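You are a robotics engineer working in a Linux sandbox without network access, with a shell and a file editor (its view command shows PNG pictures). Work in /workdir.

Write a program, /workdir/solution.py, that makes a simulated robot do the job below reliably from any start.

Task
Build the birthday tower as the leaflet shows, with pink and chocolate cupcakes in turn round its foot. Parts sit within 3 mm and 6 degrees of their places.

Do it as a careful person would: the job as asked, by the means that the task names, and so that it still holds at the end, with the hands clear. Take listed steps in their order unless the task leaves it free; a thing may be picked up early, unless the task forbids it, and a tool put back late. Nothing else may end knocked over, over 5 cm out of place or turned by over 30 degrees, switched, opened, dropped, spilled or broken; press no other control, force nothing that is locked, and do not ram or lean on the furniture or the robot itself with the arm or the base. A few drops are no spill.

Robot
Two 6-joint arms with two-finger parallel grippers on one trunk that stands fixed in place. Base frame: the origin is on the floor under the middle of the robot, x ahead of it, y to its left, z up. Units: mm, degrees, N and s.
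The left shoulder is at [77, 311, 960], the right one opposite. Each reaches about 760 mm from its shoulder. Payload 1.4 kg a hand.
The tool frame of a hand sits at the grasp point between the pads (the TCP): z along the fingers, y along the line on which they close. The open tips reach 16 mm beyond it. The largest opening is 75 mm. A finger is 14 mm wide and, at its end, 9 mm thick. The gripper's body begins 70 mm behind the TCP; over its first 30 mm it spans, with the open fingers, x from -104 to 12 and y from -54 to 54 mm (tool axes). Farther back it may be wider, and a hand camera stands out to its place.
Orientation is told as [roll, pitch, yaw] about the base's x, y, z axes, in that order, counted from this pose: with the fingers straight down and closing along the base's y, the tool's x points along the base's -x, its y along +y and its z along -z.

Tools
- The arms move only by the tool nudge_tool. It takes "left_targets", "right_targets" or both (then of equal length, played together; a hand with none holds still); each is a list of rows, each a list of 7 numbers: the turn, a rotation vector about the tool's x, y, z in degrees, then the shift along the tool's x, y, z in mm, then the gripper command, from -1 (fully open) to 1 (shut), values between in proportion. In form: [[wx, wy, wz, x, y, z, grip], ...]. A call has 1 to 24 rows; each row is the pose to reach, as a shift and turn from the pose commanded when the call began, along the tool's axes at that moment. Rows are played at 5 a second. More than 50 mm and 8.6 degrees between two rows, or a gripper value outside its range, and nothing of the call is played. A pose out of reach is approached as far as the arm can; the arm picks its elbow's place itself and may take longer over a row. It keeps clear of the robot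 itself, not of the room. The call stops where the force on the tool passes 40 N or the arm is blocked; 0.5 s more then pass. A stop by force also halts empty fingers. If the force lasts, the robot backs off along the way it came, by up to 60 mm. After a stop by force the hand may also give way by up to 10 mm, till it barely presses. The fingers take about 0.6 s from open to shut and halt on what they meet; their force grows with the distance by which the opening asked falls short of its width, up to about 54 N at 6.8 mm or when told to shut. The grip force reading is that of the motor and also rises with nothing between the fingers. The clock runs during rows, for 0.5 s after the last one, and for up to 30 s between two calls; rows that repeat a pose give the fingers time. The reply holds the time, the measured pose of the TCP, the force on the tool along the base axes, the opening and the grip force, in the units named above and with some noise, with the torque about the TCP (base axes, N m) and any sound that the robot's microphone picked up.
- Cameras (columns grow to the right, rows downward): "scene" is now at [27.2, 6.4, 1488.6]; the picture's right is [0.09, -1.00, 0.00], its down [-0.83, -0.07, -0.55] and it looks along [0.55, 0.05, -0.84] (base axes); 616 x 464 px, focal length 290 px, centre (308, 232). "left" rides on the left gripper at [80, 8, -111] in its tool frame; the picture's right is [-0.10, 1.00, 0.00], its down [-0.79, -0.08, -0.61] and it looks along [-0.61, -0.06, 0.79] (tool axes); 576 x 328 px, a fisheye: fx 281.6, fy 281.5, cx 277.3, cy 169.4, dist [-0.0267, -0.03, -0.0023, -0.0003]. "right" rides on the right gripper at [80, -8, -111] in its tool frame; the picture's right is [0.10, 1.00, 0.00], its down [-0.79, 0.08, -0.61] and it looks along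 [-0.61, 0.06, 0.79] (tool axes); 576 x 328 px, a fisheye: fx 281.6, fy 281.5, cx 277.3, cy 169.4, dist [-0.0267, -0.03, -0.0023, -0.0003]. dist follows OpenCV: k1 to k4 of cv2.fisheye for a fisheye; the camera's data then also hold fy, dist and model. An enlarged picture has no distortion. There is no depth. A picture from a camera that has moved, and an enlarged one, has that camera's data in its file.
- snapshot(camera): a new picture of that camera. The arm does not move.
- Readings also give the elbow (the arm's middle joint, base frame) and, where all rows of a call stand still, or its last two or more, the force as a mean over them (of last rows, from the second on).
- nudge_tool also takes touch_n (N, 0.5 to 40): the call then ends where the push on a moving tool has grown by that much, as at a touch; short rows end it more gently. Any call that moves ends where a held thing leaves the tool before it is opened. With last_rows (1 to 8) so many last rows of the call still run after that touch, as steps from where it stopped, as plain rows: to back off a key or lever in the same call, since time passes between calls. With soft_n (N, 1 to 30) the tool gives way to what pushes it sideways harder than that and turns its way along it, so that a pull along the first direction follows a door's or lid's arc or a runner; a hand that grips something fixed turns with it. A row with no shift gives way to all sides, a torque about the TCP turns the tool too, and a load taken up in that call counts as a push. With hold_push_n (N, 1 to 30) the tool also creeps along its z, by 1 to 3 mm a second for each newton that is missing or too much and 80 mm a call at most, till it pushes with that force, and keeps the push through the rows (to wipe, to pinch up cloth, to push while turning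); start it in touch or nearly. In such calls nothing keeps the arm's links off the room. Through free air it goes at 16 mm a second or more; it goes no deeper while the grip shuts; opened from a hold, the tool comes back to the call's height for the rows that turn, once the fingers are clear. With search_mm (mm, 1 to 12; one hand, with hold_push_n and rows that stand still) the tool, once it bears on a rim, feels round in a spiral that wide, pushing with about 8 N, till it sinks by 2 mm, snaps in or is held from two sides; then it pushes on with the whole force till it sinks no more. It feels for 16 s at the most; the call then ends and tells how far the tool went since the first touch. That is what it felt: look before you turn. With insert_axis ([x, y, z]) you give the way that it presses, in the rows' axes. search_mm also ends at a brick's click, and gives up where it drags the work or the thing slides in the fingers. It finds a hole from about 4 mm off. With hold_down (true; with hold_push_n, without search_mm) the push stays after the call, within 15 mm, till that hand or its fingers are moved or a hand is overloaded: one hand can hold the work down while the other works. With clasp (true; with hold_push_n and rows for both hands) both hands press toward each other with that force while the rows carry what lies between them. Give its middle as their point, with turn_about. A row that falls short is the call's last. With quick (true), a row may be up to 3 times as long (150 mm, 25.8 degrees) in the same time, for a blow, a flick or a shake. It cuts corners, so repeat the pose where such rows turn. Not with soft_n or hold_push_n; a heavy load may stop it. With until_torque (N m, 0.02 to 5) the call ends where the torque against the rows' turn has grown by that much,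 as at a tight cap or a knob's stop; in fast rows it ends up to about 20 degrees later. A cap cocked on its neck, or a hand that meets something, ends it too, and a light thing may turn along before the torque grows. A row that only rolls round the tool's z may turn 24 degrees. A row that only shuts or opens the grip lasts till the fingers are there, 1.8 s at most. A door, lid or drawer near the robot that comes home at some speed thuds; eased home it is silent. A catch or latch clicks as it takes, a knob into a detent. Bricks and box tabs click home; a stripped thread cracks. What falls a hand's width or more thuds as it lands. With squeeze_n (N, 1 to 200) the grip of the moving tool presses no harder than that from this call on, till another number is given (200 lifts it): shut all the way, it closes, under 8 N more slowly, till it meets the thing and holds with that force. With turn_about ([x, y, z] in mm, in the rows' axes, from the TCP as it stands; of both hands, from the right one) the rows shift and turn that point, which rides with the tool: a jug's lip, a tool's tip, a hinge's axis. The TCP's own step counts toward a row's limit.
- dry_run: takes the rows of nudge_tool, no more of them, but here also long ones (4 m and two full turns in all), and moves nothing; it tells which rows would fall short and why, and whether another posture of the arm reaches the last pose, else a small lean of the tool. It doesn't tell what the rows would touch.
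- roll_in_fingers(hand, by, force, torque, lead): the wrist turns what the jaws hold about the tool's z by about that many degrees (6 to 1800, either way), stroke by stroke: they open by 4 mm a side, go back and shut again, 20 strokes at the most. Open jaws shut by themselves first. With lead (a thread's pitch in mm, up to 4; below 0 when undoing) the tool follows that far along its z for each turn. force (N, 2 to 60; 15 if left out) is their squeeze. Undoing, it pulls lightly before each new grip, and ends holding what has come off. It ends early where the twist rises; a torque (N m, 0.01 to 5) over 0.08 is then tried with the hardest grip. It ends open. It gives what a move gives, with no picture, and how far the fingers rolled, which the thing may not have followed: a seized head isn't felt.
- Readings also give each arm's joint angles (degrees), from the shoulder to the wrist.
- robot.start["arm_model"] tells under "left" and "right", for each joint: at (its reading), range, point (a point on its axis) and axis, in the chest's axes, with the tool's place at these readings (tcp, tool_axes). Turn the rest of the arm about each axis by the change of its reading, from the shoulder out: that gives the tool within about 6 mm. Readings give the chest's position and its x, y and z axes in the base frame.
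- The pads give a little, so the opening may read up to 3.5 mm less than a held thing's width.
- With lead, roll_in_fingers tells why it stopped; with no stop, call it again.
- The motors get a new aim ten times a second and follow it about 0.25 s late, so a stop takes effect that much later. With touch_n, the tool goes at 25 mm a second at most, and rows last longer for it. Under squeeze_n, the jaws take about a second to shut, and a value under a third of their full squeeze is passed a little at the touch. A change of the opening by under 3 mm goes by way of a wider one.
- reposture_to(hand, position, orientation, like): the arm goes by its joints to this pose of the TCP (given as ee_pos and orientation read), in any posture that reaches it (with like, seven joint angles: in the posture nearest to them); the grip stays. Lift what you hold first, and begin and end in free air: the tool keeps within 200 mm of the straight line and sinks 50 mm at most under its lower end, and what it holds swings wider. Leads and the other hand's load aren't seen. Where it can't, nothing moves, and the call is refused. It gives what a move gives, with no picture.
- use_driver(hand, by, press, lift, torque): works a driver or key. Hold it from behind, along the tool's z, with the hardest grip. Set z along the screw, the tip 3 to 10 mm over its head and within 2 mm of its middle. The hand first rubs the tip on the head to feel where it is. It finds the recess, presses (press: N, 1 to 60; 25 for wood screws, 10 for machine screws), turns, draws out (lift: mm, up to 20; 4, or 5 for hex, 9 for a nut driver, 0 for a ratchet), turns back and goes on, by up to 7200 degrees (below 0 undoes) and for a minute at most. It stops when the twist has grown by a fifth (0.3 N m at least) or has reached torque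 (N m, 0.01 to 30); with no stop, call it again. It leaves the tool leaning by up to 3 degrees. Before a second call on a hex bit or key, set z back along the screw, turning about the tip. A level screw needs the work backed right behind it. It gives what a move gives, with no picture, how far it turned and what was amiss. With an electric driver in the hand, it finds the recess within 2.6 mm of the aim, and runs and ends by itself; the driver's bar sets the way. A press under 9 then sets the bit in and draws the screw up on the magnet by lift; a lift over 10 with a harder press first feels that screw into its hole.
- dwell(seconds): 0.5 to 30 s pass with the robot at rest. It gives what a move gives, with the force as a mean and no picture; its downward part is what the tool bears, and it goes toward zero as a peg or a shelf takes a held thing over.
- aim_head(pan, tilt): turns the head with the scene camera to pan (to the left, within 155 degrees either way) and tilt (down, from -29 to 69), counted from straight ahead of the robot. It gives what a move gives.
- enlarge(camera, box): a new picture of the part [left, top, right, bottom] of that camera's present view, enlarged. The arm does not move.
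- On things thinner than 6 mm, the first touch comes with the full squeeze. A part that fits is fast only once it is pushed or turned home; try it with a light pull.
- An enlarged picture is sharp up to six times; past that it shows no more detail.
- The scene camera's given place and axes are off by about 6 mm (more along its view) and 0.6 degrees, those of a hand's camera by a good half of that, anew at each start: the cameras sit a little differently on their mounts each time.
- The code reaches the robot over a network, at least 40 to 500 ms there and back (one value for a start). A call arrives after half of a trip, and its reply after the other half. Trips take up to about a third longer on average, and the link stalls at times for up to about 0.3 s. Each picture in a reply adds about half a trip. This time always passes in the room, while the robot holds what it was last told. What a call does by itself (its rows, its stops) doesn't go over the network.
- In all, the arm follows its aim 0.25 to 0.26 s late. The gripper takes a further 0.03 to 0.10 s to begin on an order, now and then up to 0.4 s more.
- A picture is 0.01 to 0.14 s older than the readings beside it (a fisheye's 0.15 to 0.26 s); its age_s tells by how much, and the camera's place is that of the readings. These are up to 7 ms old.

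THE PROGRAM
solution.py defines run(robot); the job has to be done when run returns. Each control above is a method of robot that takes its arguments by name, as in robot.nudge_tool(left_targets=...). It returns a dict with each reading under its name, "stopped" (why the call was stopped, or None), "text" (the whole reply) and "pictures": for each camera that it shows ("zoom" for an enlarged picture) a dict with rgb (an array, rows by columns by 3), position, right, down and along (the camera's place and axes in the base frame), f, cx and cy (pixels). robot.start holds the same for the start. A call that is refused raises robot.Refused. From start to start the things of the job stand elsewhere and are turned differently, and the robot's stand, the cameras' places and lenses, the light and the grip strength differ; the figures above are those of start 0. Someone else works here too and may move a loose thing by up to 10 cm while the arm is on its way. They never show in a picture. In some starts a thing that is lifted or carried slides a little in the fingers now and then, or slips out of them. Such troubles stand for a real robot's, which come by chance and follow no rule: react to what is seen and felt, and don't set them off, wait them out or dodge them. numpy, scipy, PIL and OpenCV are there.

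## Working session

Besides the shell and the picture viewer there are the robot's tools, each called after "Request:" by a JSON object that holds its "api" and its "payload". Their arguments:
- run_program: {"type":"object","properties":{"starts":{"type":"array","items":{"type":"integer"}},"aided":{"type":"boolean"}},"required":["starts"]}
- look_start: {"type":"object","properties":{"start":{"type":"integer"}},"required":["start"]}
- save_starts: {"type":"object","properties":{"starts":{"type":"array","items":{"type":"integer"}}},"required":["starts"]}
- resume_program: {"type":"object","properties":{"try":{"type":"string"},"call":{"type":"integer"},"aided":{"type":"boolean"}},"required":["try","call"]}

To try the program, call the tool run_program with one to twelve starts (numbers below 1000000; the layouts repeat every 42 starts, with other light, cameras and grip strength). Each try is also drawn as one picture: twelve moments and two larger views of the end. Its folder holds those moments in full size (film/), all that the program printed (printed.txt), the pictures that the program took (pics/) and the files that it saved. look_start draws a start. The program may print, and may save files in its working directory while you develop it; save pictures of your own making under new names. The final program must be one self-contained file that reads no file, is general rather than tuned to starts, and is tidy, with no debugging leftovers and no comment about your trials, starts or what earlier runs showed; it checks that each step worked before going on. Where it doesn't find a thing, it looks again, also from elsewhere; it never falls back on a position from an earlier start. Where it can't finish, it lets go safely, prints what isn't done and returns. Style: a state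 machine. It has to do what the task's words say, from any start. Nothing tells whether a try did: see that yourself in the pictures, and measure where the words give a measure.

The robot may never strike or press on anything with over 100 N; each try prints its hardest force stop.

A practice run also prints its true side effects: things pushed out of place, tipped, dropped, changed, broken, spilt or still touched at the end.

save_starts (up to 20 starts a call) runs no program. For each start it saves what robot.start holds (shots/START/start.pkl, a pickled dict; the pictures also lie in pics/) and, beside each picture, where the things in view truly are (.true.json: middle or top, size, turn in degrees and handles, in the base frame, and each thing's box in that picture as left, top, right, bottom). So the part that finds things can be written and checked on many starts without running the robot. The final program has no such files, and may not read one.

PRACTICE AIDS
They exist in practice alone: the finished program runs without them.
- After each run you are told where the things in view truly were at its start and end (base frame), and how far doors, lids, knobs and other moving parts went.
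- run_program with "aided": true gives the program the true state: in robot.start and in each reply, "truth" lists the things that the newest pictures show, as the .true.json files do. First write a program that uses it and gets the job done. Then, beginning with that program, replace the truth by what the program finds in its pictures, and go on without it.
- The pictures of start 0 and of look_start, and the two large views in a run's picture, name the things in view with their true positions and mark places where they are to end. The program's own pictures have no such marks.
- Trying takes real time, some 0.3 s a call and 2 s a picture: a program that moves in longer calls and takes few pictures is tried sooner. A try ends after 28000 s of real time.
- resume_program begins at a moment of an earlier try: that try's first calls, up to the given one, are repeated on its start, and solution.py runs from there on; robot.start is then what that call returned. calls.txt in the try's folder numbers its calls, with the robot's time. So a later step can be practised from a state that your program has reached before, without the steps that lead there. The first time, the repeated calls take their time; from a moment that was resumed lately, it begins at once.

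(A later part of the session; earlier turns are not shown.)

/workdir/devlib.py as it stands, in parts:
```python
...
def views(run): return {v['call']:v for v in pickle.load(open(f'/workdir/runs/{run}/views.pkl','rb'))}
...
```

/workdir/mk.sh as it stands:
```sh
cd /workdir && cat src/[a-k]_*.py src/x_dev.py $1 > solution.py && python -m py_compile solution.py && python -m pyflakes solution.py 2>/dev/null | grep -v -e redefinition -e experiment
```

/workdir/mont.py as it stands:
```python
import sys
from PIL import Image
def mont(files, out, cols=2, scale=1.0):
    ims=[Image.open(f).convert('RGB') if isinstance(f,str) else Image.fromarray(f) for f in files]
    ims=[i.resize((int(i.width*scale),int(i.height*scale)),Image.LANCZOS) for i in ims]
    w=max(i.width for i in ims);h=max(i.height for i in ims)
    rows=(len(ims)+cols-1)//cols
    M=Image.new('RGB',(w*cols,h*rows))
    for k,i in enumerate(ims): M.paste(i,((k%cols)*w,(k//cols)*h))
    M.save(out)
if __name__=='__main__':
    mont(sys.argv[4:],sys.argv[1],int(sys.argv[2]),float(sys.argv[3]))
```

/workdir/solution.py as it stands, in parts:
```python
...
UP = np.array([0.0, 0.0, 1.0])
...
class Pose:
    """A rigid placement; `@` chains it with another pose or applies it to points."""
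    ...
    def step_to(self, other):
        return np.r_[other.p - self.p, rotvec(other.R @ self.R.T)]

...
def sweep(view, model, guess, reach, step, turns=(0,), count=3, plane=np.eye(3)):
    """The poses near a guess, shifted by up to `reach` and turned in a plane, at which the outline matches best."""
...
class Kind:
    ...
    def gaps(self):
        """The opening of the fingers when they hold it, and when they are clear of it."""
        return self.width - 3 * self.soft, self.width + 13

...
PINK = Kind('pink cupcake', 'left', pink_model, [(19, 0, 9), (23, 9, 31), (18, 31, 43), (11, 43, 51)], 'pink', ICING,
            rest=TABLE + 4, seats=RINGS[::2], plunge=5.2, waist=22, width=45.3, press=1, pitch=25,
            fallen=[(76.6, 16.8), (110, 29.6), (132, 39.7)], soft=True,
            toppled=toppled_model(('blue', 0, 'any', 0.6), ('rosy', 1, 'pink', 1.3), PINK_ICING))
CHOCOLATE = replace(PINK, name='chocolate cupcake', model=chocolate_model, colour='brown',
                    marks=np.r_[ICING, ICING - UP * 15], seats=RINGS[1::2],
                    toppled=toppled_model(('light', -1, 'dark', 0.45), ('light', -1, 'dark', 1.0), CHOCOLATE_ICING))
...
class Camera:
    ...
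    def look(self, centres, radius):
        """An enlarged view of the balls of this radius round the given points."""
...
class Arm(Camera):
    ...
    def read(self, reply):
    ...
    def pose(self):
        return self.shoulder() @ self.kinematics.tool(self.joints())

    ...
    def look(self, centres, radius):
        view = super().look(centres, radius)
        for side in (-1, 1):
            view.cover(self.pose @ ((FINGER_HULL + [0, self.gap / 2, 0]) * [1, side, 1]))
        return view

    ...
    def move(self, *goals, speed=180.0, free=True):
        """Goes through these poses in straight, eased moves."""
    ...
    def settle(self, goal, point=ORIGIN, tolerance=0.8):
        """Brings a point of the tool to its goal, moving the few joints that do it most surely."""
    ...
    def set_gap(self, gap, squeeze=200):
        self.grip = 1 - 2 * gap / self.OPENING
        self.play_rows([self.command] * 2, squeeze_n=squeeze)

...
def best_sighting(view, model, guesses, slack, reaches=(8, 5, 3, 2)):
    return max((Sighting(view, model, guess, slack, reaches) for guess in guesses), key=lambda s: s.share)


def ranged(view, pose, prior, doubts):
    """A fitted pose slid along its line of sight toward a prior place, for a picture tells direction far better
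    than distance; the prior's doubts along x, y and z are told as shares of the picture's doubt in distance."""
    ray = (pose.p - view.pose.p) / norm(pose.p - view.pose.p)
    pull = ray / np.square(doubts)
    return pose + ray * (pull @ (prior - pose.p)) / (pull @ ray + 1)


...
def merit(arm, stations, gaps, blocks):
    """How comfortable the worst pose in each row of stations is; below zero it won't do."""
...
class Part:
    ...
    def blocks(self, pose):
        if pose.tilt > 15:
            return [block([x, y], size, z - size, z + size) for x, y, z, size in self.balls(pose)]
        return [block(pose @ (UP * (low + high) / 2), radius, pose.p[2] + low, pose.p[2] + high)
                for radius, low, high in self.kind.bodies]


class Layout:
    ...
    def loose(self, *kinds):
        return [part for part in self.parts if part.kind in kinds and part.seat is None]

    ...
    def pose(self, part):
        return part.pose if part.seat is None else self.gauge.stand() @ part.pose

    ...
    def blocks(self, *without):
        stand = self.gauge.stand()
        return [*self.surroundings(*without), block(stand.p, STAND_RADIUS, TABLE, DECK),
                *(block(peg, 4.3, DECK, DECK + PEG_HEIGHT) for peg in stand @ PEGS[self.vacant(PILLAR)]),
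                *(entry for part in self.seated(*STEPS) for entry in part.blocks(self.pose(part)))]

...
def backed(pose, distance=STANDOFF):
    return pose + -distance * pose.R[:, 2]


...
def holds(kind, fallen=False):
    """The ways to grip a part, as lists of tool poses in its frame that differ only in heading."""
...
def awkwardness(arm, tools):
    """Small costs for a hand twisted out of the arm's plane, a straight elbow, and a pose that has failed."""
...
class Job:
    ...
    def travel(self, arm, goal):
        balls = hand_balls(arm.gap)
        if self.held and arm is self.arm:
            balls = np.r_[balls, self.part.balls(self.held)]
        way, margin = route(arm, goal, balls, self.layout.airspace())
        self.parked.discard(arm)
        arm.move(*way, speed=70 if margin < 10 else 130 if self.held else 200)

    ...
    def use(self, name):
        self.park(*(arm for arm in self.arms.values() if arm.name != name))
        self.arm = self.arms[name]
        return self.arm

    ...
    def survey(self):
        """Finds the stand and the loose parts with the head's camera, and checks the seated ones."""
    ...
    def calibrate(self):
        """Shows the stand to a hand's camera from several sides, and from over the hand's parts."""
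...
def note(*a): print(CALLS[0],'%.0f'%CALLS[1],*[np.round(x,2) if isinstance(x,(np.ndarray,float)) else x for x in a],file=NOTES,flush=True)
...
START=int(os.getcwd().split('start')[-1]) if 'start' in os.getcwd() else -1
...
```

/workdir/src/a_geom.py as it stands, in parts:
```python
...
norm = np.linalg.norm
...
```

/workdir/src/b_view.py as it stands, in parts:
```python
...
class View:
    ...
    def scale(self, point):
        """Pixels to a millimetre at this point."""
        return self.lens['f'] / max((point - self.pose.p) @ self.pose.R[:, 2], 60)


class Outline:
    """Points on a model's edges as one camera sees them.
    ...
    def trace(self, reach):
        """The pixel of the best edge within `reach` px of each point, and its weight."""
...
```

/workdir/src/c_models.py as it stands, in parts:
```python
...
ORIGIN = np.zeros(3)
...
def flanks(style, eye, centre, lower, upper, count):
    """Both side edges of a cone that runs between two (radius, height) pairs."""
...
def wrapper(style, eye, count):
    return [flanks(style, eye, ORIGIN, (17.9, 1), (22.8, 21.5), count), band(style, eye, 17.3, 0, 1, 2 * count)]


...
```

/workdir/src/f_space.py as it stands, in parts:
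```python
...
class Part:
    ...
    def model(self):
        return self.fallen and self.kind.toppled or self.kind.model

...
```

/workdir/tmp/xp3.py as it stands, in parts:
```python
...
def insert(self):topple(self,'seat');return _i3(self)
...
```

View /workdir/tmp/o.png

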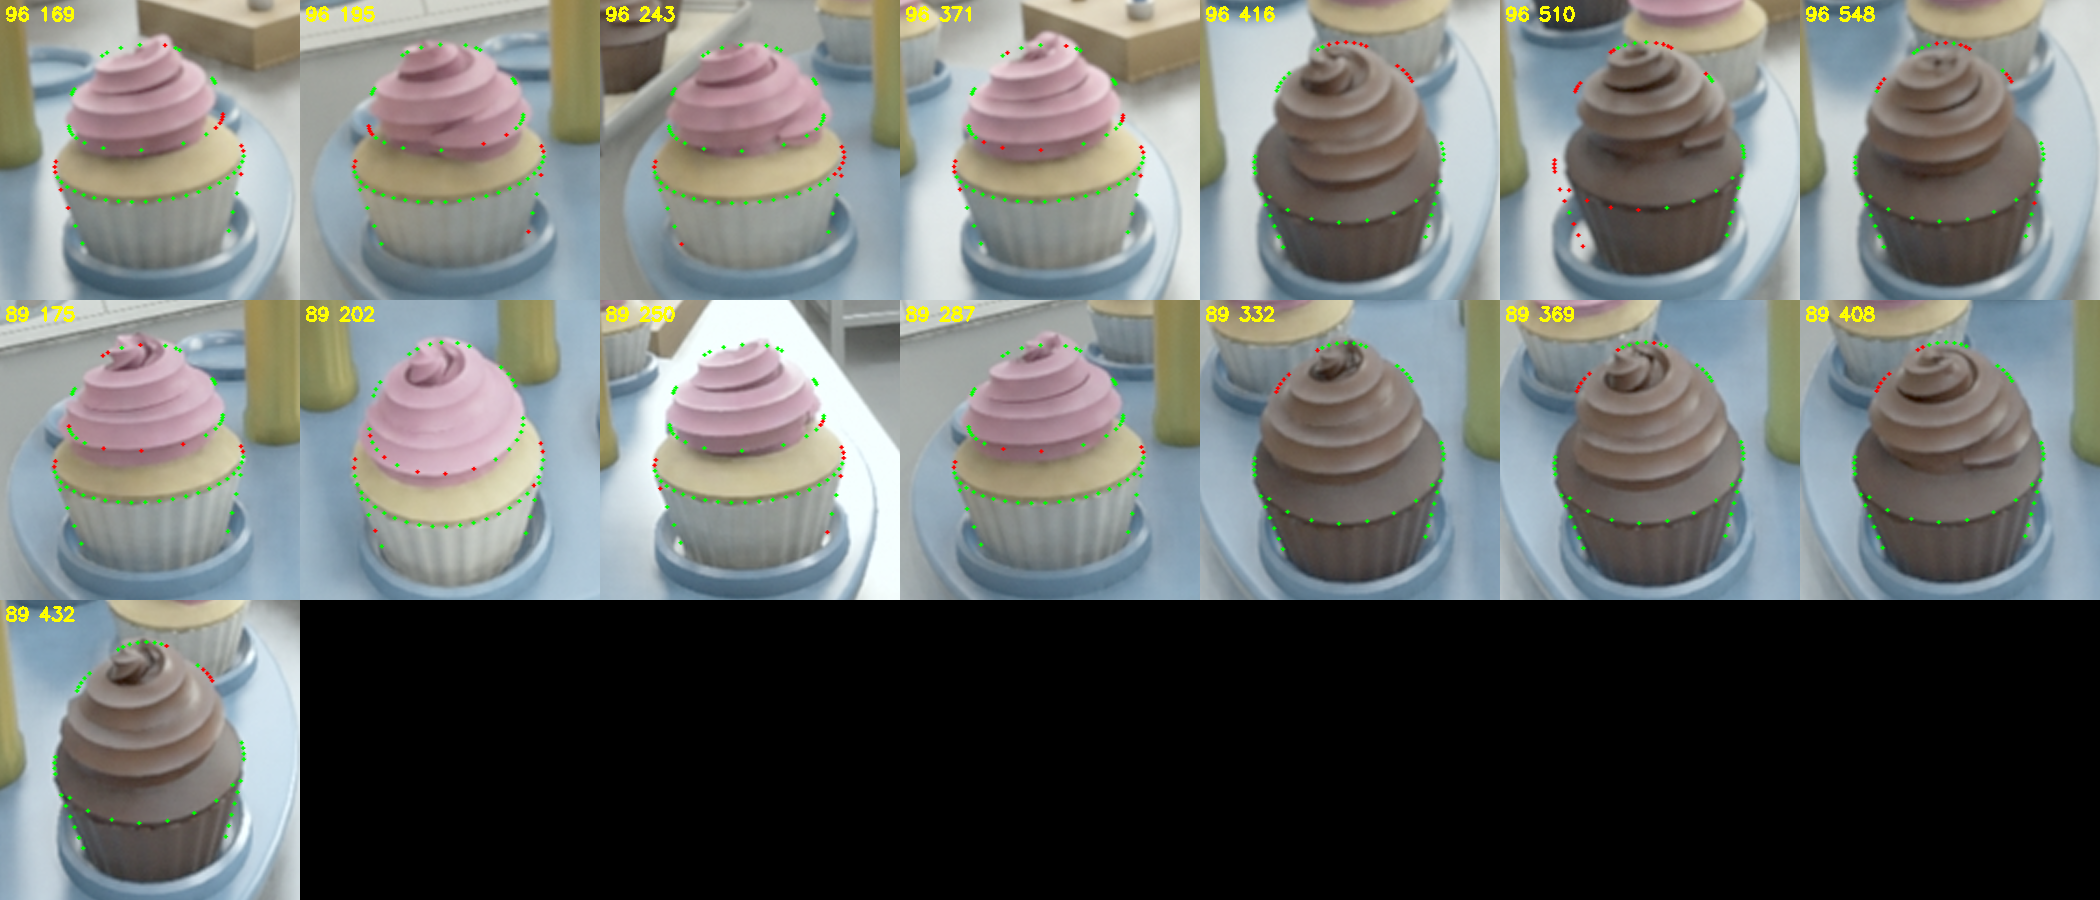

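```bash
cd /workdir; cat > tmp/xp4.py <<'EOF'

WAYS={'A':[(42.9,200)],'B':[(46.6,200),(42.9,200)],'C':[(42.9,3)],'D':[(46.6,200),(42.9,2)]}
def experiment(j):
    j.arms['right'].calibrated=True
    j.survey();j.calibrate();j.survey()
    arm=j.use('left');L=j.layout;ways=cycle(list(WAYS)[START%4:]+list(WAYS)[:START%4])
    for part in sorted(L.loose(PINK),key=lambda p:p.pose.p[0])+sorted(L.loose(CHOCOLATE),key=lambda p:p.pose.p[0]):
        kind=part.kind;w=next(ways)
        if time.time()-T0>520:break
        try:
            best=(-99,)
            for fam in holds(kind)[1:6:2]:
                tools=[part.pose@h for h in fam]
                pick=merit(arm,[[t,backed(t),t+UP*kind.lift] for t in tools],kind.gaps,L.blocks(part))-awkwardness(arm,tools)
                if pick.max()>best[0]+1:best=pick.max(),fam[pick.argmax()]
            hold=best[1];j.part=part
            arm.set_gap(kind.gaps[1]);j.travel(arm,backed(part.pose@hold))
            view=arm.look(part.pose@kind.middle,70)
            s=best_sighting(view,kind.model,sweep(view,kind.model,part.pose,22,2,(0,)),[8,8,3,0.3,0.3,10])
            note('CUP',w,kind.name,part.pose.p,s.share,part.pose.step_to(s.pose)[:3])
            if s.share<0.45:continue
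            part.pose=ranged(view,Pose(s.pose.p,part.pose.R)+kind.middle,part.pose@kind.middle,[0.9,0.9,4])+-kind.middle;tool=part.pose@hold
            arm.move(backed(tool,12),tool,speed=70);arm.settle(tool,tolerance=1.0)
            for rep in range(3):
                log=[]
                for g,sq in WAYS[w]:
                    arm.set_gap(g,sq);log+=[arm.gap,arm.force]
                R=[]
                for _ in range(4):arm.read(j.robot.dwell(seconds=0.5));R.append((arm.gap,arm.force))
                note('TRY',w,kind.name[:4],rep,np.array(log),np.array(R).T[0],np.array(R).T[1])
                arm.set_gap(kind.gaps[1])
            arm.move(backed(arm.pose),speed=70);arm.look(part.pose@kind.middle,70);note('AFTER',w)
        except Setback as e:
            note('SETBACK',e);arm.set_gap(kind.gaps[1])
            with suppress(Setback):arm.move(arm.pose+UP*30)
EOF
sh mk.sh tmp/xp4.py; python3 -m py_compile solution.py
```

```text
(no output)
```

Request:
{"api": "run_program", "payload": {"starts": [96,93,90,100,99,98,97,87]}}

```text
start 96: the program ran to its end; ended at 421 s after 249 calls; force stops 0; side effects: none; picture: runs/072_start96/film.png
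truly, at the start (base frame, mm): blue tower stand middle [515.0, 13.0, 759.0], turned -93.0 degrees; pink cupcake middle [401.0, 309.0, 769.0], turned -20.0 degrees; chocolate cupcake middle [414.0, 220.0, 769.0], turned 46.0 degrees; pink cupcake middle [490.0, 218.0, 769.0], turned 93.0 degrees; chocolate cupcake middle [492.0, 296.0, 769.0], turned 140.0 degrees; pink cupcake middle [568.0, 309.0, 769.0], turned -97.0 degrees; chocolate cupcake middle [563.0, 192.0, 769.0], turned -164.0 degrees; pink cupcake middle [644.0, 293.0, 769.0], turned -79.0 degrees; chocolate cupcake middle [642.0, 215.0, 769.0], turned -32.0 degrees; gold pillar middle [497.0, -224.0, 809.0], turned -116.0 degrees; striped candle middle [452.0, -202.0, 786.0], turned -116.0 degrees; gold pillar middle [476.0, -267.0, 809.0], turned -116.0 degrees; striped candle middle [431.0, -246.0, 786.0], turned -116.0 degrees; gold pillar middle [456.0, -310.0, 809.0], turned -116.0 degrees; striped candle middle [411.0, -289.0, 786.0], turned -116.0 degrees; gold pillar middle [435.0, -354.0, 809.0], turned -116.0 degrees
truly, at the end (base frame, mm): blue tower stand middle [515.0, 13.0, 759.0], turned -93.0 degrees; pink cupcake middle [401.0, 309.0, 769.0], turned -20.0 degrees; chocolate cupcake middle [415.0, 220.0, 769.0], turned 45.0 degrees; pink cupcake middle [489.0, 218.0, 769.0], turned 92.0 degrees; chocolate cupcake middle [493.0, 297.0, 769.0], turned 139.0 degrees; pink cupcake middle [568.0, 309.0, 769.0], turned -97.0 degrees; chocolate cupcake middle [563.0, 192.0, 769.0], turned -164.0 degrees; pink cupcake middle [643.0, 293.0, 769.0], turned -80.0 degrees; chocolate cupcake middle [640.0, 213.0, 769.0], turned -34.0 degrees; gold pillar middle [497.0, -224.0, 809.0],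 turned -116.0 degrees; striped candle middle [452.0, -202.0, 786.0], turned -116.0 degrees; gold pillar middle [476.0, -267.0, 809.0], turned -116.0 degrees; striped candle middle [431.0, -246.0, 786.0], turned -116.0 degrees; gold pillar middle [456.0, -310.0, 809.0], turned -116.0 degrees; striped candle middle [411.0, -289.0, 786.0], turned -116.0 degrees; gold pillar middle [435.0, -354.0, 809.0], turned -116.0 degrees

start 93: the program ran to its end; ended at 340 s after 258 calls; force stops 0; side effects: none; picture: runs/072_start93/film.png
truly, at the start (base frame, mm): blue tower stand middle [563.0, -50.0, 759.0], turned 8.0 degrees; pink cupcake middle [455.0, 315.0, 769.0], turned 79.0 degrees; chocolate cupcake middle [450.0, 226.0, 769.0], turned -31.0 degrees; pink cupcake middle [537.0, 208.0, 769.0], turned 86.0 degrees; chocolate cupcake middle [543.0, 305.0, 769.0], turned 78.0 degrees; pink cupcake middle [623.0, 298.0, 769.0], turned 82.0 degrees; chocolate cupcake middle [612.0, 198.0, 769.0], turned -133.0 degrees; pink cupcake middle [699.0, 264.0, 769.0], turned -86.0 degrees; chocolate cupcake middle [688.0, 187.0, 769.0], turned -39.0 degrees; gold pillar middle [499.0, -249.0, 809.0], turned -78.0 degrees; striped candle middle [450.0, -260.0, 786.0], turned -78.0 degrees; gold pillar middle [509.0, -296.0, 809.0], turned -78.0 degrees; striped candle middle [460.0, -307.0, 786.0], turned -78.0 degrees; gold pillar middle [519.0, -343.0, 809.0], turned -78.0 degrees; striped candle middle [470.0, -354.0, 786.0], turned -78.0 degrees; gold pillar middle [529.0, -390.0, 809.0], turned -78.0 degrees
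truly, at the end (base frame, mm): blue tower stand middle [563.0, -50.0, 759.0], turned 8.0 degrees; pink cupcake middle [455.0, 315.0, 769.0], turned 78.0 degrees; chocolate cupcake middle [450.0, 225.0, 769.0], turned -31.0 degrees; pink cupcake middle [537.0, 208.0, 769.0], turned 86.0 degrees; chocolate cupcake middle [543.0, 306.0, 769.0], turned 78.0 degrees; pink cupcake middle [623.0, 298.0, 769.0], turned 82.0 degrees; chocolate cupcake middle [612.0, 197.0, 769.0], turned -133.0 degrees; pink cupcake middle [696.0, 261.0, 769.0], turned -85.0 degrees; chocolate cupcake middle [687.0, 188.0, 769.0], turned -39.0 degrees; gold pillar middle [499.0, -249.0, 809.0], turned -78.0 degrees; striped candle middle [450.0, -260.0, 786.0], turned -78.0 degrees; gold pillar middle [509.0, -296.0, 809.0], turned -78.0 degrees; striped candle middle [460.0, -307.0, 786.0], turned -78.0 degrees; gold pillar middle [519.0, -343.0, 809.0], turned -78.0 degrees; striped candle middle [470.0, -354.0, 786.0], turned -78.0 degrees; gold pillar middle [529.0, -390.0, 809.0], turned -78.0 degrees

start 90: the program ran to its end; ended at 364 s after 242 calls; force stops 0; side effects: none; picture: runs/072_start90/film.png
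truly, at the start (base frame, mm): blue tower stand middle [531.0, 29.0, 759.0], turned 91.0 degrees; pink cupcake middle [380.0, 338.0, 769.0], turned 1.0 degrees; chocolate cupcake middle [382.0, 260.0, 769.0], turned 48.0 degrees; pink cupcake middle [458.0, 261.0, 769.0], turned 95.0 degrees; chocolate cupcake middle [456.0, 339.0, 769.0], turned 142.0 degrees; pink cupcake middle [532.0, 341.0, 769.0], turned -171.0 degrees; chocolate cupcake middle [534.0, 263.0, 769.0], turned -124.0 degrees; pink cupcake middle [608.0, 343.0, 769.0], turned -77.0 degrees; chocolate cupcake middle [629.0, 265.0, 769.0], turned -124.0 degrees; gold pillar middle [407.0, -229.0, 809.0], turned -96.0 degrees; striped candle middle [358.0, -224.0, 786.0], turned -96.0 degrees; gold pillar middle [403.0, -276.0, 809.0], turned -96.0 degrees; striped candle middle [353.0, -271.0, 786.0], turned -96.0 degrees; gold pillar middle [398.0, -324.0, 809.0], turned -96.0 degrees; striped candle middle [348.0, -319.0, 786.0], turned -96.0 degrees; gold pillar middle [393.0, -372.0, 809.0], turned -96.0 degrees
truly, at the end (base frame, mm): blue tower stand middle [531.0, 29.0, 759.0], turned 91.0 degrees; pink cupcake middle [380.0, 338.0, 769.0], turned 1.0 degrees; chocolate cupcake middle [382.0, 258.0, 769.0], turned 48.0 degrees; pink cupcake middle [458.0, 261.0, 769.0], turned 96.0 degrees; chocolate cupcake middle [457.0, 339.0, 769.0], turned 142.0 degrees; pink cupcake middle [535.0, 341.0, 769.0], turned -171.0 degrees; chocolate cupcake middle [534.0, 264.0, 769.0], turned -124.0 degrees; pink cupcake middle [608.0, 342.0, 769.0], turned -76.0 degrees; chocolate cupcake middle [629.0, 265.0, 769.0], turned -123.0 degrees; gold pillar middle [407.0, -229.0, 809.0], turned -96.0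 degrees; striped candle middle [358.0, -224.0, 786.0], turned -96.0 degrees; gold pillar middle [403.0, -276.0, 809.0], turned -96.0 degrees; striped candle middle [353.0, -271.0, 786.0], turned -96.0 degrees; gold pillar middle [398.0, -324.0, 809.0], turned -96.0 degrees; striped candle middle [348.0, -319.0, 786.0], turned -96.0 degrees; gold pillar middle [393.0, -372.0, 809.0], turned -96.0 degrees

start 100: the program ran to its end; ended at 339 s after 249 calls; force stops 0; side effects: none; picture: runs/072_start100/film.png
truly, at the start (base frame, mm): blue tower stand middle [503.0, -110.0, 759.0], turned 86.0 degrees; pink cupcake middle [410.0, 199.0, 769.0], turned 0.0 degrees; chocolate cupcake middle [410.0, 121.0, 769.0], turned 47.0 degrees; pink cupcake middle [486.0, 121.0, 769.0], turned 94.0 degrees; chocolate cupcake middle [486.0, 199.0, 769.0], turned 141.0 degrees; pink cupcake middle [562.0, 199.0, 769.0], turned -172.0 degrees; chocolate cupcake middle [559.0, 95.0, 769.0], turned -51.0 degrees; pink cupcake middle [638.0, 199.0, 769.0], turned -78.0 degrees; chocolate cupcake middle [638.0, 121.0, 769.0], turned -31.0 degrees; gold pillar middle [451.0, -332.0, 809.0], turned -93.0 degrees; striped candle middle [401.0, -329.0, 786.0], turned -93.0 degrees; gold pillar middle [449.0, -380.0, 809.0], turned -93.0 degrees; striped candle middle [399.0, -377.0, 786.0], turned -93.0 degrees; gold pillar middle [446.0, -428.0, 809.0], turned -93.0 degrees; striped candle middle [396.0, -425.0, 786.0], turned -93.0 degrees; gold pillar middle [444.0, -476.0, 809.0], turned -93.0 degrees
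truly, at the end (base frame, mm): blue tower stand middle [503.0, -110.0, 759.0], turned 86.0 degrees; pink cupcake middle [410.0, 200.0, 769.0], turned 0.0 degrees; chocolate cupcake middle [412.0, 119.0, 769.0], turned 47.0 degrees; pink cupcake middle [486.0, 121.0, 769.0], turned 94.0 degrees; chocolate cupcake middle [486.0, 199.0, 769.0], turned 141.0 degrees; pink cupcake middle [531.0, 157.0, 769.0], turned -172.0 degrees; chocolate cupcake middle [559.0, 95.0, 769.0], turned -50.0 degrees; pink cupcake middle [637.0, 197.0, 769.0], turned -78.0 degrees; chocolate cupcake middle [638.0, 122.0, 769.0], turned -31.0 degrees; gold pillar middle [451.0, -332.0, 809.0], turned -93.0 degrees; striped candle middle [401.0, -329.0, 786.0], turned -93.0 degrees; gold pillar middle [449.0, -380.0, 809.0], turned -93.0 degrees; striped candle middle [399.0, -377.0, 786.0], turned -93.0 degrees; gold pillar middle [446.0, -428.0, 809.0], turned -93.0 degrees; striped candle middle [396.0, -425.0, 786.0], turned -93.0 degrees; gold pillar middle [444.0, -476.0, 809.0], turned -93.0 degrees

start 99: the program ran to its end; ended at 353 s after 249 calls; force stops 0; side effects: none; picture: runs/072_start99/film.png
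truly, at the start (base frame, mm): blue tower stand middle [529.0, 12.0, 759.0], turned -11.0 degrees; pink cupcake middle [407.0, 345.0, 769.0], turned 1.0 degrees; chocolate cupcake middle [385.0, 270.0, 769.0], turned 68.0 degrees; pink cupcake middle [484.0, 268.0, 769.0], turned 95.0 degrees; chocolate cupcake middle [483.0, 346.0, 769.0], turned 142.0 degrees; pink cupcake middle [559.0, 347.0, 769.0], turned -171.0 degrees; chocolate cupcake middle [560.0, 269.0, 769.0], turned -124.0 degrees; pink cupcake middle [635.0, 349.0, 769.0], turned -77.0 degrees; chocolate cupcake middle [636.0, 271.0, 769.0], turned -30.0 degrees; gold pillar middle [375.0, -217.0, 809.0], turned -91.0 degrees; striped candle middle [325.0, -217.0, 786.0], turned -91.0 degrees; gold pillar middle [374.0, -265.0, 809.0], turned -91.0 degrees; striped candle middle [324.0, -265.0, 786.0], turned -91.0 degrees; gold pillar middle [374.0, -313.0, 809.0], turned -91.0 degrees; striped candle middle [324.0, -313.0, 786.0], turned -91.0 degrees; gold pillar middle [373.0, -361.0, 809.0], turned -91.0 degrees
truly, at the end (base frame, mm): blue tower stand middle [529.0, 12.0, 759.0], turned -11.0 degrees; pink cupcake middle [407.0, 345.0, 769.0], turned 1.0 degrees; chocolate cupcake middle [386.0, 270.0, 769.0], turned 68.0 degrees; pink cupcake middle [486.0, 268.0, 769.0], turned 95.0 degrees; chocolate cupcake middle [483.0, 346.0, 769.0], turned 142.0 degrees; pink cupcake middle [559.0, 348.0, 769.0], turned -171.0 degrees; chocolate cupcake middle [560.0, 269.0, 769.0], turned -124.0 degrees; pink cupcake middle [635.0, 350.0, 769.0], turned -77.0 degrees; chocolate cupcake middle [636.0, 270.0, 769.0], turned -30.0 degrees; gold pillar middle [375.0, -217.0, 809.0], turned -91.0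 degrees; striped candle middle [325.0, -217.0, 786.0], turned -91.0 degrees; gold pillar middle [374.0, -265.0, 809.0], turned -91.0 degrees; striped candle middle [324.0, -265.0, 786.0], turned -91.0 degrees; gold pillar middle [374.0, -313.0, 809.0], turned -91.0 degrees; striped candle middle [324.0, -313.0, 786.0], turned -91.0 degrees; gold pillar middle [373.0, -361.0, 809.0], turned -91.0 degrees

start 98: the program ran to its end; ended at 437 s after 251 calls; force stops 0; side effects: none; picture: runs/072_start98/film.png
truly, at the start (base frame, mm): blue tower stand middle [524.0, 103.0, 759.0], turned -88.0 degrees; pink cupcake middle [423.0, 407.0, 769.0], turned 8.0 degrees; chocolate cupcake middle [434.0, 330.0, 769.0], turned 55.0 degrees; pink cupcake middle [509.0, 341.0, 769.0], turned 102.0 degrees; chocolate cupcake middle [498.0, 418.0, 769.0], turned 149.0 degrees; pink cupcake middle [574.0, 429.0, 769.0], turned -164.0 degrees; chocolate cupcake middle [585.0, 352.0, 769.0], turned -117.0 degrees; pink cupcake middle [649.0, 440.0, 769.0], turned -70.0 degrees; chocolate cupcake middle [663.0, 349.0, 769.0], turned 64.0 degrees; gold pillar middle [469.0, -147.0, 809.0], turned -95.0 degrees; striped candle middle [419.0, -143.0, 786.0], turned -95.0 degrees; gold pillar middle [465.0, -195.0, 809.0], turned -95.0 degrees; striped candle middle [415.0, -191.0, 786.0], turned -95.0 degrees; gold pillar middle [461.0, -243.0, 809.0], turned -95.0 degrees; striped candle middle [412.0, -238.0, 786.0], turned -95.0 degrees; gold pillar middle [457.0, -290.0, 809.0], turned -95.0 degrees
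truly, at the end (base frame, mm): blue tower stand middle [524.0, 103.0, 759.0], turned -88.0 degrees; pink cupcake middle [423.0, 406.0, 769.0], turned 8.0 degrees; chocolate cupcake middle [434.0, 330.0, 769.0], turned 55.0 degrees; pink cupcake middle [509.0, 341.0, 769.0], turned 103.0 degrees; chocolate cupcake middle [498.0, 418.0, 769.0], turned 149.0 degrees; pink cupcake middle [574.0, 428.0, 769.0], turned -164.0 degrees; chocolate cupcake middle [585.0, 351.0, 769.0], turned -117.0 degrees; pink cupcake middle [648.0, 443.0, 769.0], turned -70.0 degrees; chocolate cupcake middle [662.0, 350.0, 769.0], turned 64.0 degrees; gold pillar middle [469.0, -147.0, 809.0], turned -95.0 degrees; striped candle middle [419.0, -143.0, 786.0], turned -95.0 degrees; gold pillar middle [465.0, -195.0, 809.0], turned -95.0 degrees; striped candle middle [415.0, -191.0, 786.0], turned -95.0 degrees; gold pillar middle [461.0, -243.0, 809.0], turned -95.0 degrees; striped candle middle [412.0, -238.0, 786.0], turned -95.0 degrees; gold pillar middle [457.0, -290.0, 809.0], turned -95.0 degrees

start 97: the program ran to its end; ended at 358 s after 248 calls; force stops 0; side effects: none; picture: runs/072_start97/film.png
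truly, at the start (base frame, mm): blue tower stand middle [452.0, -115.0, 759.0], turned -95.0 degrees; pink cupcake middle [367.0, 233.0, 769.0], turned 0.0 degrees; chocolate cupcake middle [366.0, 155.0, 769.0], turned 47.0 degrees; pink cupcake middle [442.0, 155.0, 769.0], turned 94.0 degrees; chocolate cupcake middle [443.0, 233.0, 769.0], turned 141.0 degrees; pink cupcake middle [519.0, 233.0, 769.0], turned -172.0 degrees; chocolate cupcake middle [518.0, 155.0, 769.0], turned -125.0 degrees; pink cupcake middle [595.0, 259.0, 769.0], turned -42.0 degrees; chocolate cupcake middle [594.0, 154.0, 769.0], turned -31.0 degrees; gold pillar middle [387.0, -294.0, 809.0], turned -93.0 degrees; striped candle middle [337.0, -292.0, 786.0], turned -93.0 degrees; gold pillar middle [385.0, -342.0, 809.0], turned -93.0 degrees; striped candle middle [335.0, -340.0, 786.0], turned -93.0 degrees; gold pillar middle [382.0, -390.0, 809.0], turned -93.0 degrees; striped candle middle [332.0, -387.0, 786.0], turned -93.0 degrees; gold pillar middle [380.0, -438.0, 809.0], turned -93.0 degrees
truly, at the end (base frame, mm): blue tower stand middle [452.0, -115.0, 759.0], turned -95.0 degrees; pink cupcake middle [367.0, 234.0, 769.0], turned 0.0 degrees; chocolate cupcake middle [366.0, 155.0, 769.0], turned 47.0 degrees; pink cupcake middle [442.0, 155.0, 769.0], turned 94.0 degrees; chocolate cupcake middle [443.0, 232.0, 769.0], turned 141.0 degrees; pink cupcake middle [518.0, 233.0, 769.0], turned -172.0 degrees; chocolate cupcake middle [518.0, 154.0, 769.0], turned -125.0 degrees; pink cupcake middle [597.0, 260.0, 769.0], turned -44.0 degrees; chocolate cupcake middle [593.0, 155.0, 769.0], turned -31.0 degrees; gold pillar middle [387.0, -294.0, 809.0], turned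 -93.0 degrees; striped candle middle [337.0, -292.0, 786.0], turned -93.0 degrees; gold pillar middle [385.0, -342.0, 809.0], turned -93.0 degrees; striped candle middle [335.0, -340.0, 786.0], turned -93.0 degrees; gold pillar middle [382.0, -390.0, 809.0], turned -93.0 degrees; striped candle middle [332.0, -387.0, 786.0], turned -93.0 degrees; gold pillar middle [380.0, -438.0, 809.0], turned -93.0 degrees

start 87: the program ran to its end; ended at 419 s after 264 calls; force stops 0; side effects: none; picture: runs/072_start87/film.png
truly, at the start (base frame, mm): blue tower stand middle [496.0, -82.0, 759.0], turned 86.0 degrees; pink cupcake middle [378.0, 236.0, 769.0], turned 150.0 degrees; chocolate cupcake middle [410.0, 138.0, 769.0], turned 52.0 degrees; pink cupcake middle [486.0, 144.0, 769.0], turned 99.0 degrees; chocolate cupcake middle [480.0, 222.0, 769.0], turned 146.0 degrees; pink cupcake middle [555.0, 228.0, 769.0], turned -167.0 degrees; chocolate cupcake middle [563.0, 125.0, 769.0], turned -156.0 degrees; pink cupcake middle [639.0, 247.0, 769.0], turned -56.0 degrees; chocolate cupcake middle [641.0, 132.0, 769.0], turned -178.0 degrees; gold pillar middle [406.0, -294.0, 809.0], turned -94.0 degrees; striped candle middle [356.0, -291.0, 786.0], turned -94.0 degrees; gold pillar middle [403.0, -342.0, 809.0], turned -94.0 degrees; striped candle middle [353.0, -338.0, 786.0], turned -94.0 degrees; gold pillar middle [399.0, -390.0, 809.0], turned -94.0 degrees; striped candle middle [349.0, -386.0, 786.0], turned -94.0 degrees; gold pillar middle [396.0, -438.0, 809.0], turned -94.0 degrees
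truly, at the end (base frame, mm): blue tower stand middle [496.0, -82.0, 759.0], turned 86.0 degrees; pink cupcake middle [379.0, 236.0, 769.0], turned 150.0 degrees; chocolate cupcake middle [410.0, 138.0, 769.0], turned 52.0 degrees; pink cupcake middle [486.0, 144.0, 769.0], turned 99.0 degrees; chocolate cupcake middle [479.0, 222.0, 769.0], turned 146.0 degrees; pink cupcake middle [555.0, 228.0, 769.0], turned -168.0 degrees; chocolate cupcake middle [563.0, 124.0, 769.0], turned -155.0 degrees; pink cupcake middle [639.0, 244.0, 769.0], turned -54.0 degrees; chocolate cupcake middle [640.0, 131.0, 769.0], turned -178.0 degrees; gold pillar middle [406.0, -294.0, 809.0], turned -94.0 degrees; striped candle middle [356.0, -291.0, 786.0], turned -94.0 degrees; gold pillar middle [403.0, -342.0, 809.0], turned -94.0 degrees; striped candle middle [353.0, -338.0, 786.0], turned -94.0 degrees; gold pillar middle [399.0, -390.0, 809.0], turned -94.0 degrees; striped candle middle [349.0, -386.0, 786.0], turned -94.0 degrees; gold pillar middle [396.0, -438.0, 809.0], turned -94.0 degrees
```

```bash
cd /workdir; cat > tmp/s8.py <<'EOF'
import sys,re;sys.path.insert(0,'/workdir')
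from devlib import *
def width(v,kind,pose):
    s=best_sighting(v,kind.model,sweep(v,kind.model,pose,8,2),[8,8,3,0.3,0.3,10]);pose=s.pose
    o=Outline(v,lambda e:[flanks(wrapper(kind.model(e)[0][0],e,4)[0][0],e,ORIGIN,(17.9,1),(22.8,21.5),12)],pose);f,w=o.trace(6)
    m=((f-o.pixels)*o.normals).sum(1)/v.scale(pose.p+UP*11)
    return -(np.median(m[:12])+np.median(m[12:])),norm(pose.p-v.pose.p)
T={}
for r in sorted(glob.glob('runs/072_*')):
    V=views(r[5:]);cur=None
    for l in open(r+'/notes.txt'):
        w=l.split()
        if len(w)<4:continue
        if w[2]=='CUP':cur=dict(c=int(w[0]),w=w[3],k=w[4][:4],F=[],G=[],first=[])
        if w[2]=='TRY':
            A=[np.array(x.split(),float) for x in re.findall(r'\[([^\]]*)\]',l)];cur['first'].append(A[0][-2:]);cur['G'].append(A[1][-1]);cur['F'].append(A[2][1:].mean())
        if w[2]=='AFTER':
            G,F=np.array(cur['G']),np.array(cur['F'])
            print(r[9:],cur['w'],cur['k'],G,F,'eff',(G+F/0.9).round(1),'first',np.ravel(cur['first']))
            T.setdefault(cur['w'],[]).append(np.r_[G+F/0.9,F,G])
for w in sorted(T):print(w,len(T[w]),np.mean(T[w],0),np.min(T[w],0))
EOF
export OMP_NUM_THREADS=1; python3 tmp/s8.py
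```

```text
start100 A pink [42.6 42.5 42.9] [0.27 0.5  0.4 ] eff [42.9 43.1 43.3] first [42.6  0.3 42.5  0.5 42.9  0.7]
start100 B pink [43.1 42.9 43.1] [1.23 1.03 0.47] eff [44.5 44.  43.6] first [43.1  1.5 42.9  1.3 43.1  0.9]
start100 C pink [42.5 42.7 43. ] [0.63 0.63 0.87] eff [43.2 43.4 44. ] first [42.5  0.9 42.7  0.8 43.   1.1]
start100 D pink [42.3 42.5 43.3] [1.6  1.43 0.6 ] eff [44.1 44.1 44. ] first [42.3  1.2 45.2  0.  41.4  2.7]
start100 A choc [43.1 42.7 42.5] [0.4 0.4 0.2] eff [43.5 43.1 42.7] first [45.4  0.  43.   0.4 42.5  0.2]
start100 B choc [43.  42.3 42.5] [1.1 1.4 1.4] eff [44.2 43.9 44.1] first [43.   1.5 42.3  0.9 42.5  1.2]
start100 C choc [42.7 43.1 42.6] [1.03 0.87 1.6 ] eff [43.8 44.1 44.4] first [42.7  1.1 46.5  0.1 42.6 10.6]
start100 D choc [43.1 42.6 42.7] [0.93 0.53 0.97] eff [44.1 43.2 43.8] first [43.1  0.5 42.6  0.4 42.7  0.6]
start87 D pink [43.1 42.5 42.5] [1.13 1.07 0.8 ] eff [44.4 43.7 43.4] first [43.1  0.6 42.5  0.5 42.5  1.2]
start87 A pink [42.6 42.7 42.7] [1.43 1.2  1.17] eff [44.2 44.  44. ] first [42.6  1.1 45.1  0.1 46.   0.1]
start87 B pink [42.6 42.8 43.1] [0.93 0.8  0.67] eff [43.6 43.7 43.8] first [45.5  0.  42.8  0.2 45.7  0.1]
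start87 C pink [43.1 42.7 42.9] [0.67 0.63 0.6 ] eff [43.8 43.4 43.6] first [43.1  0.3 40.9  5.  41.2  1.9]
start87 D choc [42.9 43.1 42.2] [0.97 0.63 0.77] eff [44.  43.8 43.1] first [42.9  1.  43.1  0.  42.2  1.1]
start87 A choc [43.1 42.7 42.7] [0.7  1.   1.03] eff [43.9 43.8 43.8] first [46.4  0.  45.5  0.  42.7  0.7]
start87 B choc [43.2 42.8 43.2] [0.83 0.67 0.47] eff [44.1 43.5 43.7] first [45.8  0.5 46.   0.  46.2  0.1]
start87 C choc [42.8 42.9 42.4] [1.17 0.63 1.17] eff [44.1 43.6 43.7] first [42.8  1.3 42.9  1.4 42.4  1.6]
start90 C pink [42.7 42.9 42.8] [1.5  1.47 1.77] eff [44.4 44.5 44.8] first [42.7  1.2 42.9  0.9 42.8  0.9]
start90 D pink [43.  43.3 43.1] [0.67 0.5  0.67] eff [43.7 43.9 43.8] first [43.   0.4 43.3  0.4 42.7  0. ]
start90 A pink [43.1 43.  43. ] [0.2  0.27 0.37] eff [43.3 43.3 43.4] first [46.3  0.  43.   0.2 43.1  0.7]
start90 B pink [42.8 43.4 42.7] [1.3 0.5 0.7] eff [44.2 44.  43.5] first [42.8  1.2 43.4  0.  42.7  1.3]
start90 C choc [43.  42.6 42.9] [1.03 1.47 1.3 ] eff [44.1 44.2 44.3] first [43.   0.7 43.2  0.8 42.9  0.3]
start90 D choc [42.9 42.2 42.3] [0.57 0.73 1.03] eff [43.5 43.  43.4] first [42.9  1.2 41.4  1.1 42.3  1.4]
start90 A choc [46.4 43.1 43.1] [0.07 1.63 1.  ] eff [46.5 44.9 44.2] first [46.4  0.  46.3  0.1 46.1  1. ]
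start90 B choc [42.9 43.2 42.3] [0.3  0.63 0.63] eff [43.2 43.9 43. ] first [45.9  0.  46.1  0.3 45.5  0. ]
start93 B pink [42.6 42.6 43.4] [0.73 0.7  0.2 ] eff [43.4 43.4 43.6] first [45.4  0.  42.6  0.6 43.4  0. ]
start93 C pink [42.9 43.  42.8] [0.7  1.37 1.17] eff [43.7 44.5 44.1] first [42.9  1.4 43.   1.3 42.6  1.4]
start93 D pink [42.4 42.4 43.2] [1.   0.77 0.33] eff [43.5 43.3 43.6] first [43.1  0.1 42.4  0.2 40.1  2.1]
start93 A pink [42.9 42.7 43.2] [1.07 1.   1.07] eff [44.1 43.8 44.4] first [46.   0.1 41.7  1.4 43.2  0.9]
start93 B choc [42.7 41.1 43.2] [2.63 1.23 0.27] eff [45.6 42.5 43.5] first [46.2  0.  45.2  0.2 46.2  0. ]
start93 C choc [42.  42.8 42.8] [1.33 1.03 0.6 ] eff [43.5 43.9 43.5] first [40.4  2.1 42.8  1.2 40.5  2.4]
start93 D choc [42.9 43.1 43. ] [0.93 1.17 3.83] eff [43.9 44.4 47.3] first [42.9  1.  43.1  1.7 46.5  0. ]
start93 A choc [43.  43.1 38.8] [1.07 0.9  2.07] eff [44.2 44.1 41.1] first [45.9  0.1 46.   0.1 46.3  0. ]
start96 A pink [43.  42.9 43.1] [0.5  0.3  0.33] eff [43.6 43.2 43.5] first [46.2  0.5 42.9  0.1 43.1  0.5]
start96 B pink [42.8 42.9 42.8] [0.23 0.3  0.1 ] eff [43.1 43.2 42.9] first [42.8  0.1 42.9  0.3 42.8  0.1]
start96 C pink [42.9 43.1 42.6] [0.87 0.27 0.47] eff [43.9 43.4 43.1] first [42.9  0.9 43.1  0.  40.8  1.4]
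start96 D pink [43.  42.9 42.7] [1.27 1.3  1.13] eff [44.4 44.3 44. ] first [43.   0.8 42.9  0.5 45.3  0.1]
start96 A choc [43.  43.1 42.9] [0.77 0.5  0.3 ] eff [43.9 43.7 43.2] first [45.9  0.7 43.1  0.6 42.9  0.2]
start96 B choc [43.  43.  42.7] [0.3  0.63 0.53] eff [43.3 43.7 43.3] first [46.2  0.  41.5  1.4 42.7  0.9]
start96 C choc [43.  42.5 43.1] [0.73 1.43 1.6 ] eff [43.8 44.1 44.9] first [40.8  2.4 42.5  1.5 43.1  1. ]
start96 D choc [42.  42.4 42.7] [0.9  0.93 1.  ] eff [43.  43.4 43.8] first [42.   1.1 42.4  1.2 42.7  0.4]
start97 B pink [42.5 42.8 42.7] [1.   0.53 0.6 ] eff [43.6 43.4 43.4] first [45.4  0.  42.8  0.8 41.3  1.4]
start97 C pink [42.4 43.  43.1] [0.9  1.1  0.83] eff [43.4 44.2 44. ] first [40.4  2.2 43.   1.  45.6  0. ]
start97 D pink [42.4 43.5 43.5] [0.93 0.5  0.67] eff [43.4 44.1 44.2] first [42.4  1.1 43.2  0.1 40.7  5.1]
start97 A pink [42.9 43.4 42.5] [1.13 0.43 1.23] eff [44.2 43.9 43.9] first [46.1  0.  45.8  0.1 45.4  0. ]
start97 B choc [42.9 43.1 43.3] [4.37 0.37 0.17] eff [47.8 43.5 43.5] first [45.9  0.6 46.3  0.5 45.8  1.7]
start97 C choc [42.4 42.8 42.3] [1.13 0.8  0.93] eff [43.7 43.7 43.3] first [41.3  5.2 43.1  0.1 42.3  0.9]
start97 D choc [42.3 42.6 43.4] [1.2  0.83 0.43] eff [43.6 43.5 43.9] first [42.3  0.7 42.6  0.6 42.8  0.1]
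start97 A choc [42.9 42.7 42.7] [0.73 0.6  0.9 ] eff [43.7 43.4 43.7] first [41.3  2.4 45.5  0.  42.7  0.9]
start98 C pink [42.3 42.6 42.2] [1.47 0.73 1.27] eff [43.9 43.4 43.6] first [42.3  1.8 40.9  4.5 42.2  1.2]
start98 D pink [42.4 42.7 43.1] [1.23 1.   0.87] eff [43.8 43.8 44.1] first [42.4  1.8 42.7  0.9 51.9  0. ]
start98 A pink [43.1 42.3 42.8] [1.17 1.4  0.8 ] eff [44.4 43.9 43.7] first [45.5  0.1 42.3  1.7 46.2  0. ]
start98 B pink [42.9 42.4 42.9] [1.03 1.27 1.1 ] eff [44.  43.8 44.1] first [42.9  1.3 45.4  0.1 42.9  0.9]
start98 C choc [43.3 42.7 42.8] [0.8  1.07 1.17] eff [44.2 43.9 44.1] first [41.9  9.1 42.7  1.2 42.8  1.1]
start98 D choc [42.9 43.3 42.4] [1.2  0.93 0.97] eff [44.2 44.3 43.5] first [42.9  1.4 42.3  1.8 42.4  1. ]
start98 A choc [42.9 42.9 42.8] [1.23 1.43 1.13] eff [44.3 44.5 44.1] first [42.9  1.1 42.9  0.2 45.2  0.1]
start98 B choc [42.8 43.1 43.1] [1.23 0.73 1.  ] eff [44.2 43.9 44.2] first [45.5  0.1 45.5  0.1 46.   0.1]
start99 D pink [42.9 43.  42.9] [0.8 0.6 0.8] eff [43.8 43.7 43.8] first [42.9  0.7 45.6  0.  42.9  0.8]
start99 A pink [42.6 42.8 42.7] [0.97 0.73 1.1 ] eff [43.7 43.6 43.9] first [45.5  0.1 42.8  1.2 45.7  0. ]
start99 B pink [43.2 43.3 42.9] [1.13 0.07 0.47] eff [44.5 43.4 43.4] first [43.2  0.6 41.6  2.2 42.9  0.3]
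start99 C pink [43.1 42.7 42.9] [1.   1.3  1.13] eff [44.2 44.1 44.2] first [43.1  0.9 42.7  1.3 41.2  9. ]
start99 D choc [42.7 42.6 42.9] [0.97 0.37 0.67] eff [43.8 43.  43.6] first [42.8  2.1 42.7  0.8 42.9  0.7]
start99 A choc [42.7 42.7 42.5] [0.7  0.67 0.83] eff [43.5 43.4 43.4] first [42.7  1.  45.3  0.1 42.5  0.8]
start99 B choc [42.9 43.  43. ] [1.1  0.57 1.  ] eff [44.1 43.6 44.1] first [42.9  1.2 42.9  0.  43.   0.8]
start99 C choc [43.  42.3 42.3] [0.5 0.9 0.8] eff [43.6 43.3 43.2] first [43.   0.5 42.3  0.8 42.3  1.1]
A 16 [43.98 43.73 43.52  0.77  0.81  0.87 43.12 42.83 42.56] [42.9  43.06 41.1   0.07  0.27  0.2  42.6  42.3  38.8 ]
B 16 [44.22 43.59 43.61  1.22  0.71  0.61 42.87 42.79 42.93] [43.06 42.47 42.91  0.23  0.07  0.1  42.5  41.1  42.3 ]
C 16 [43.83 43.87 43.92  0.97  0.98  1.08 42.76 42.78 42.72] [43.2  43.3  43.12  0.5   0.27  0.47 42.   42.3  42.2 ]
D 16 [43.83 43.72 43.95  1.02  0.83  0.97 42.7  42.79 42.87] [43.   43.01 43.05  0.57  0.37  0.33 42.   42.2  42.2 ]
```

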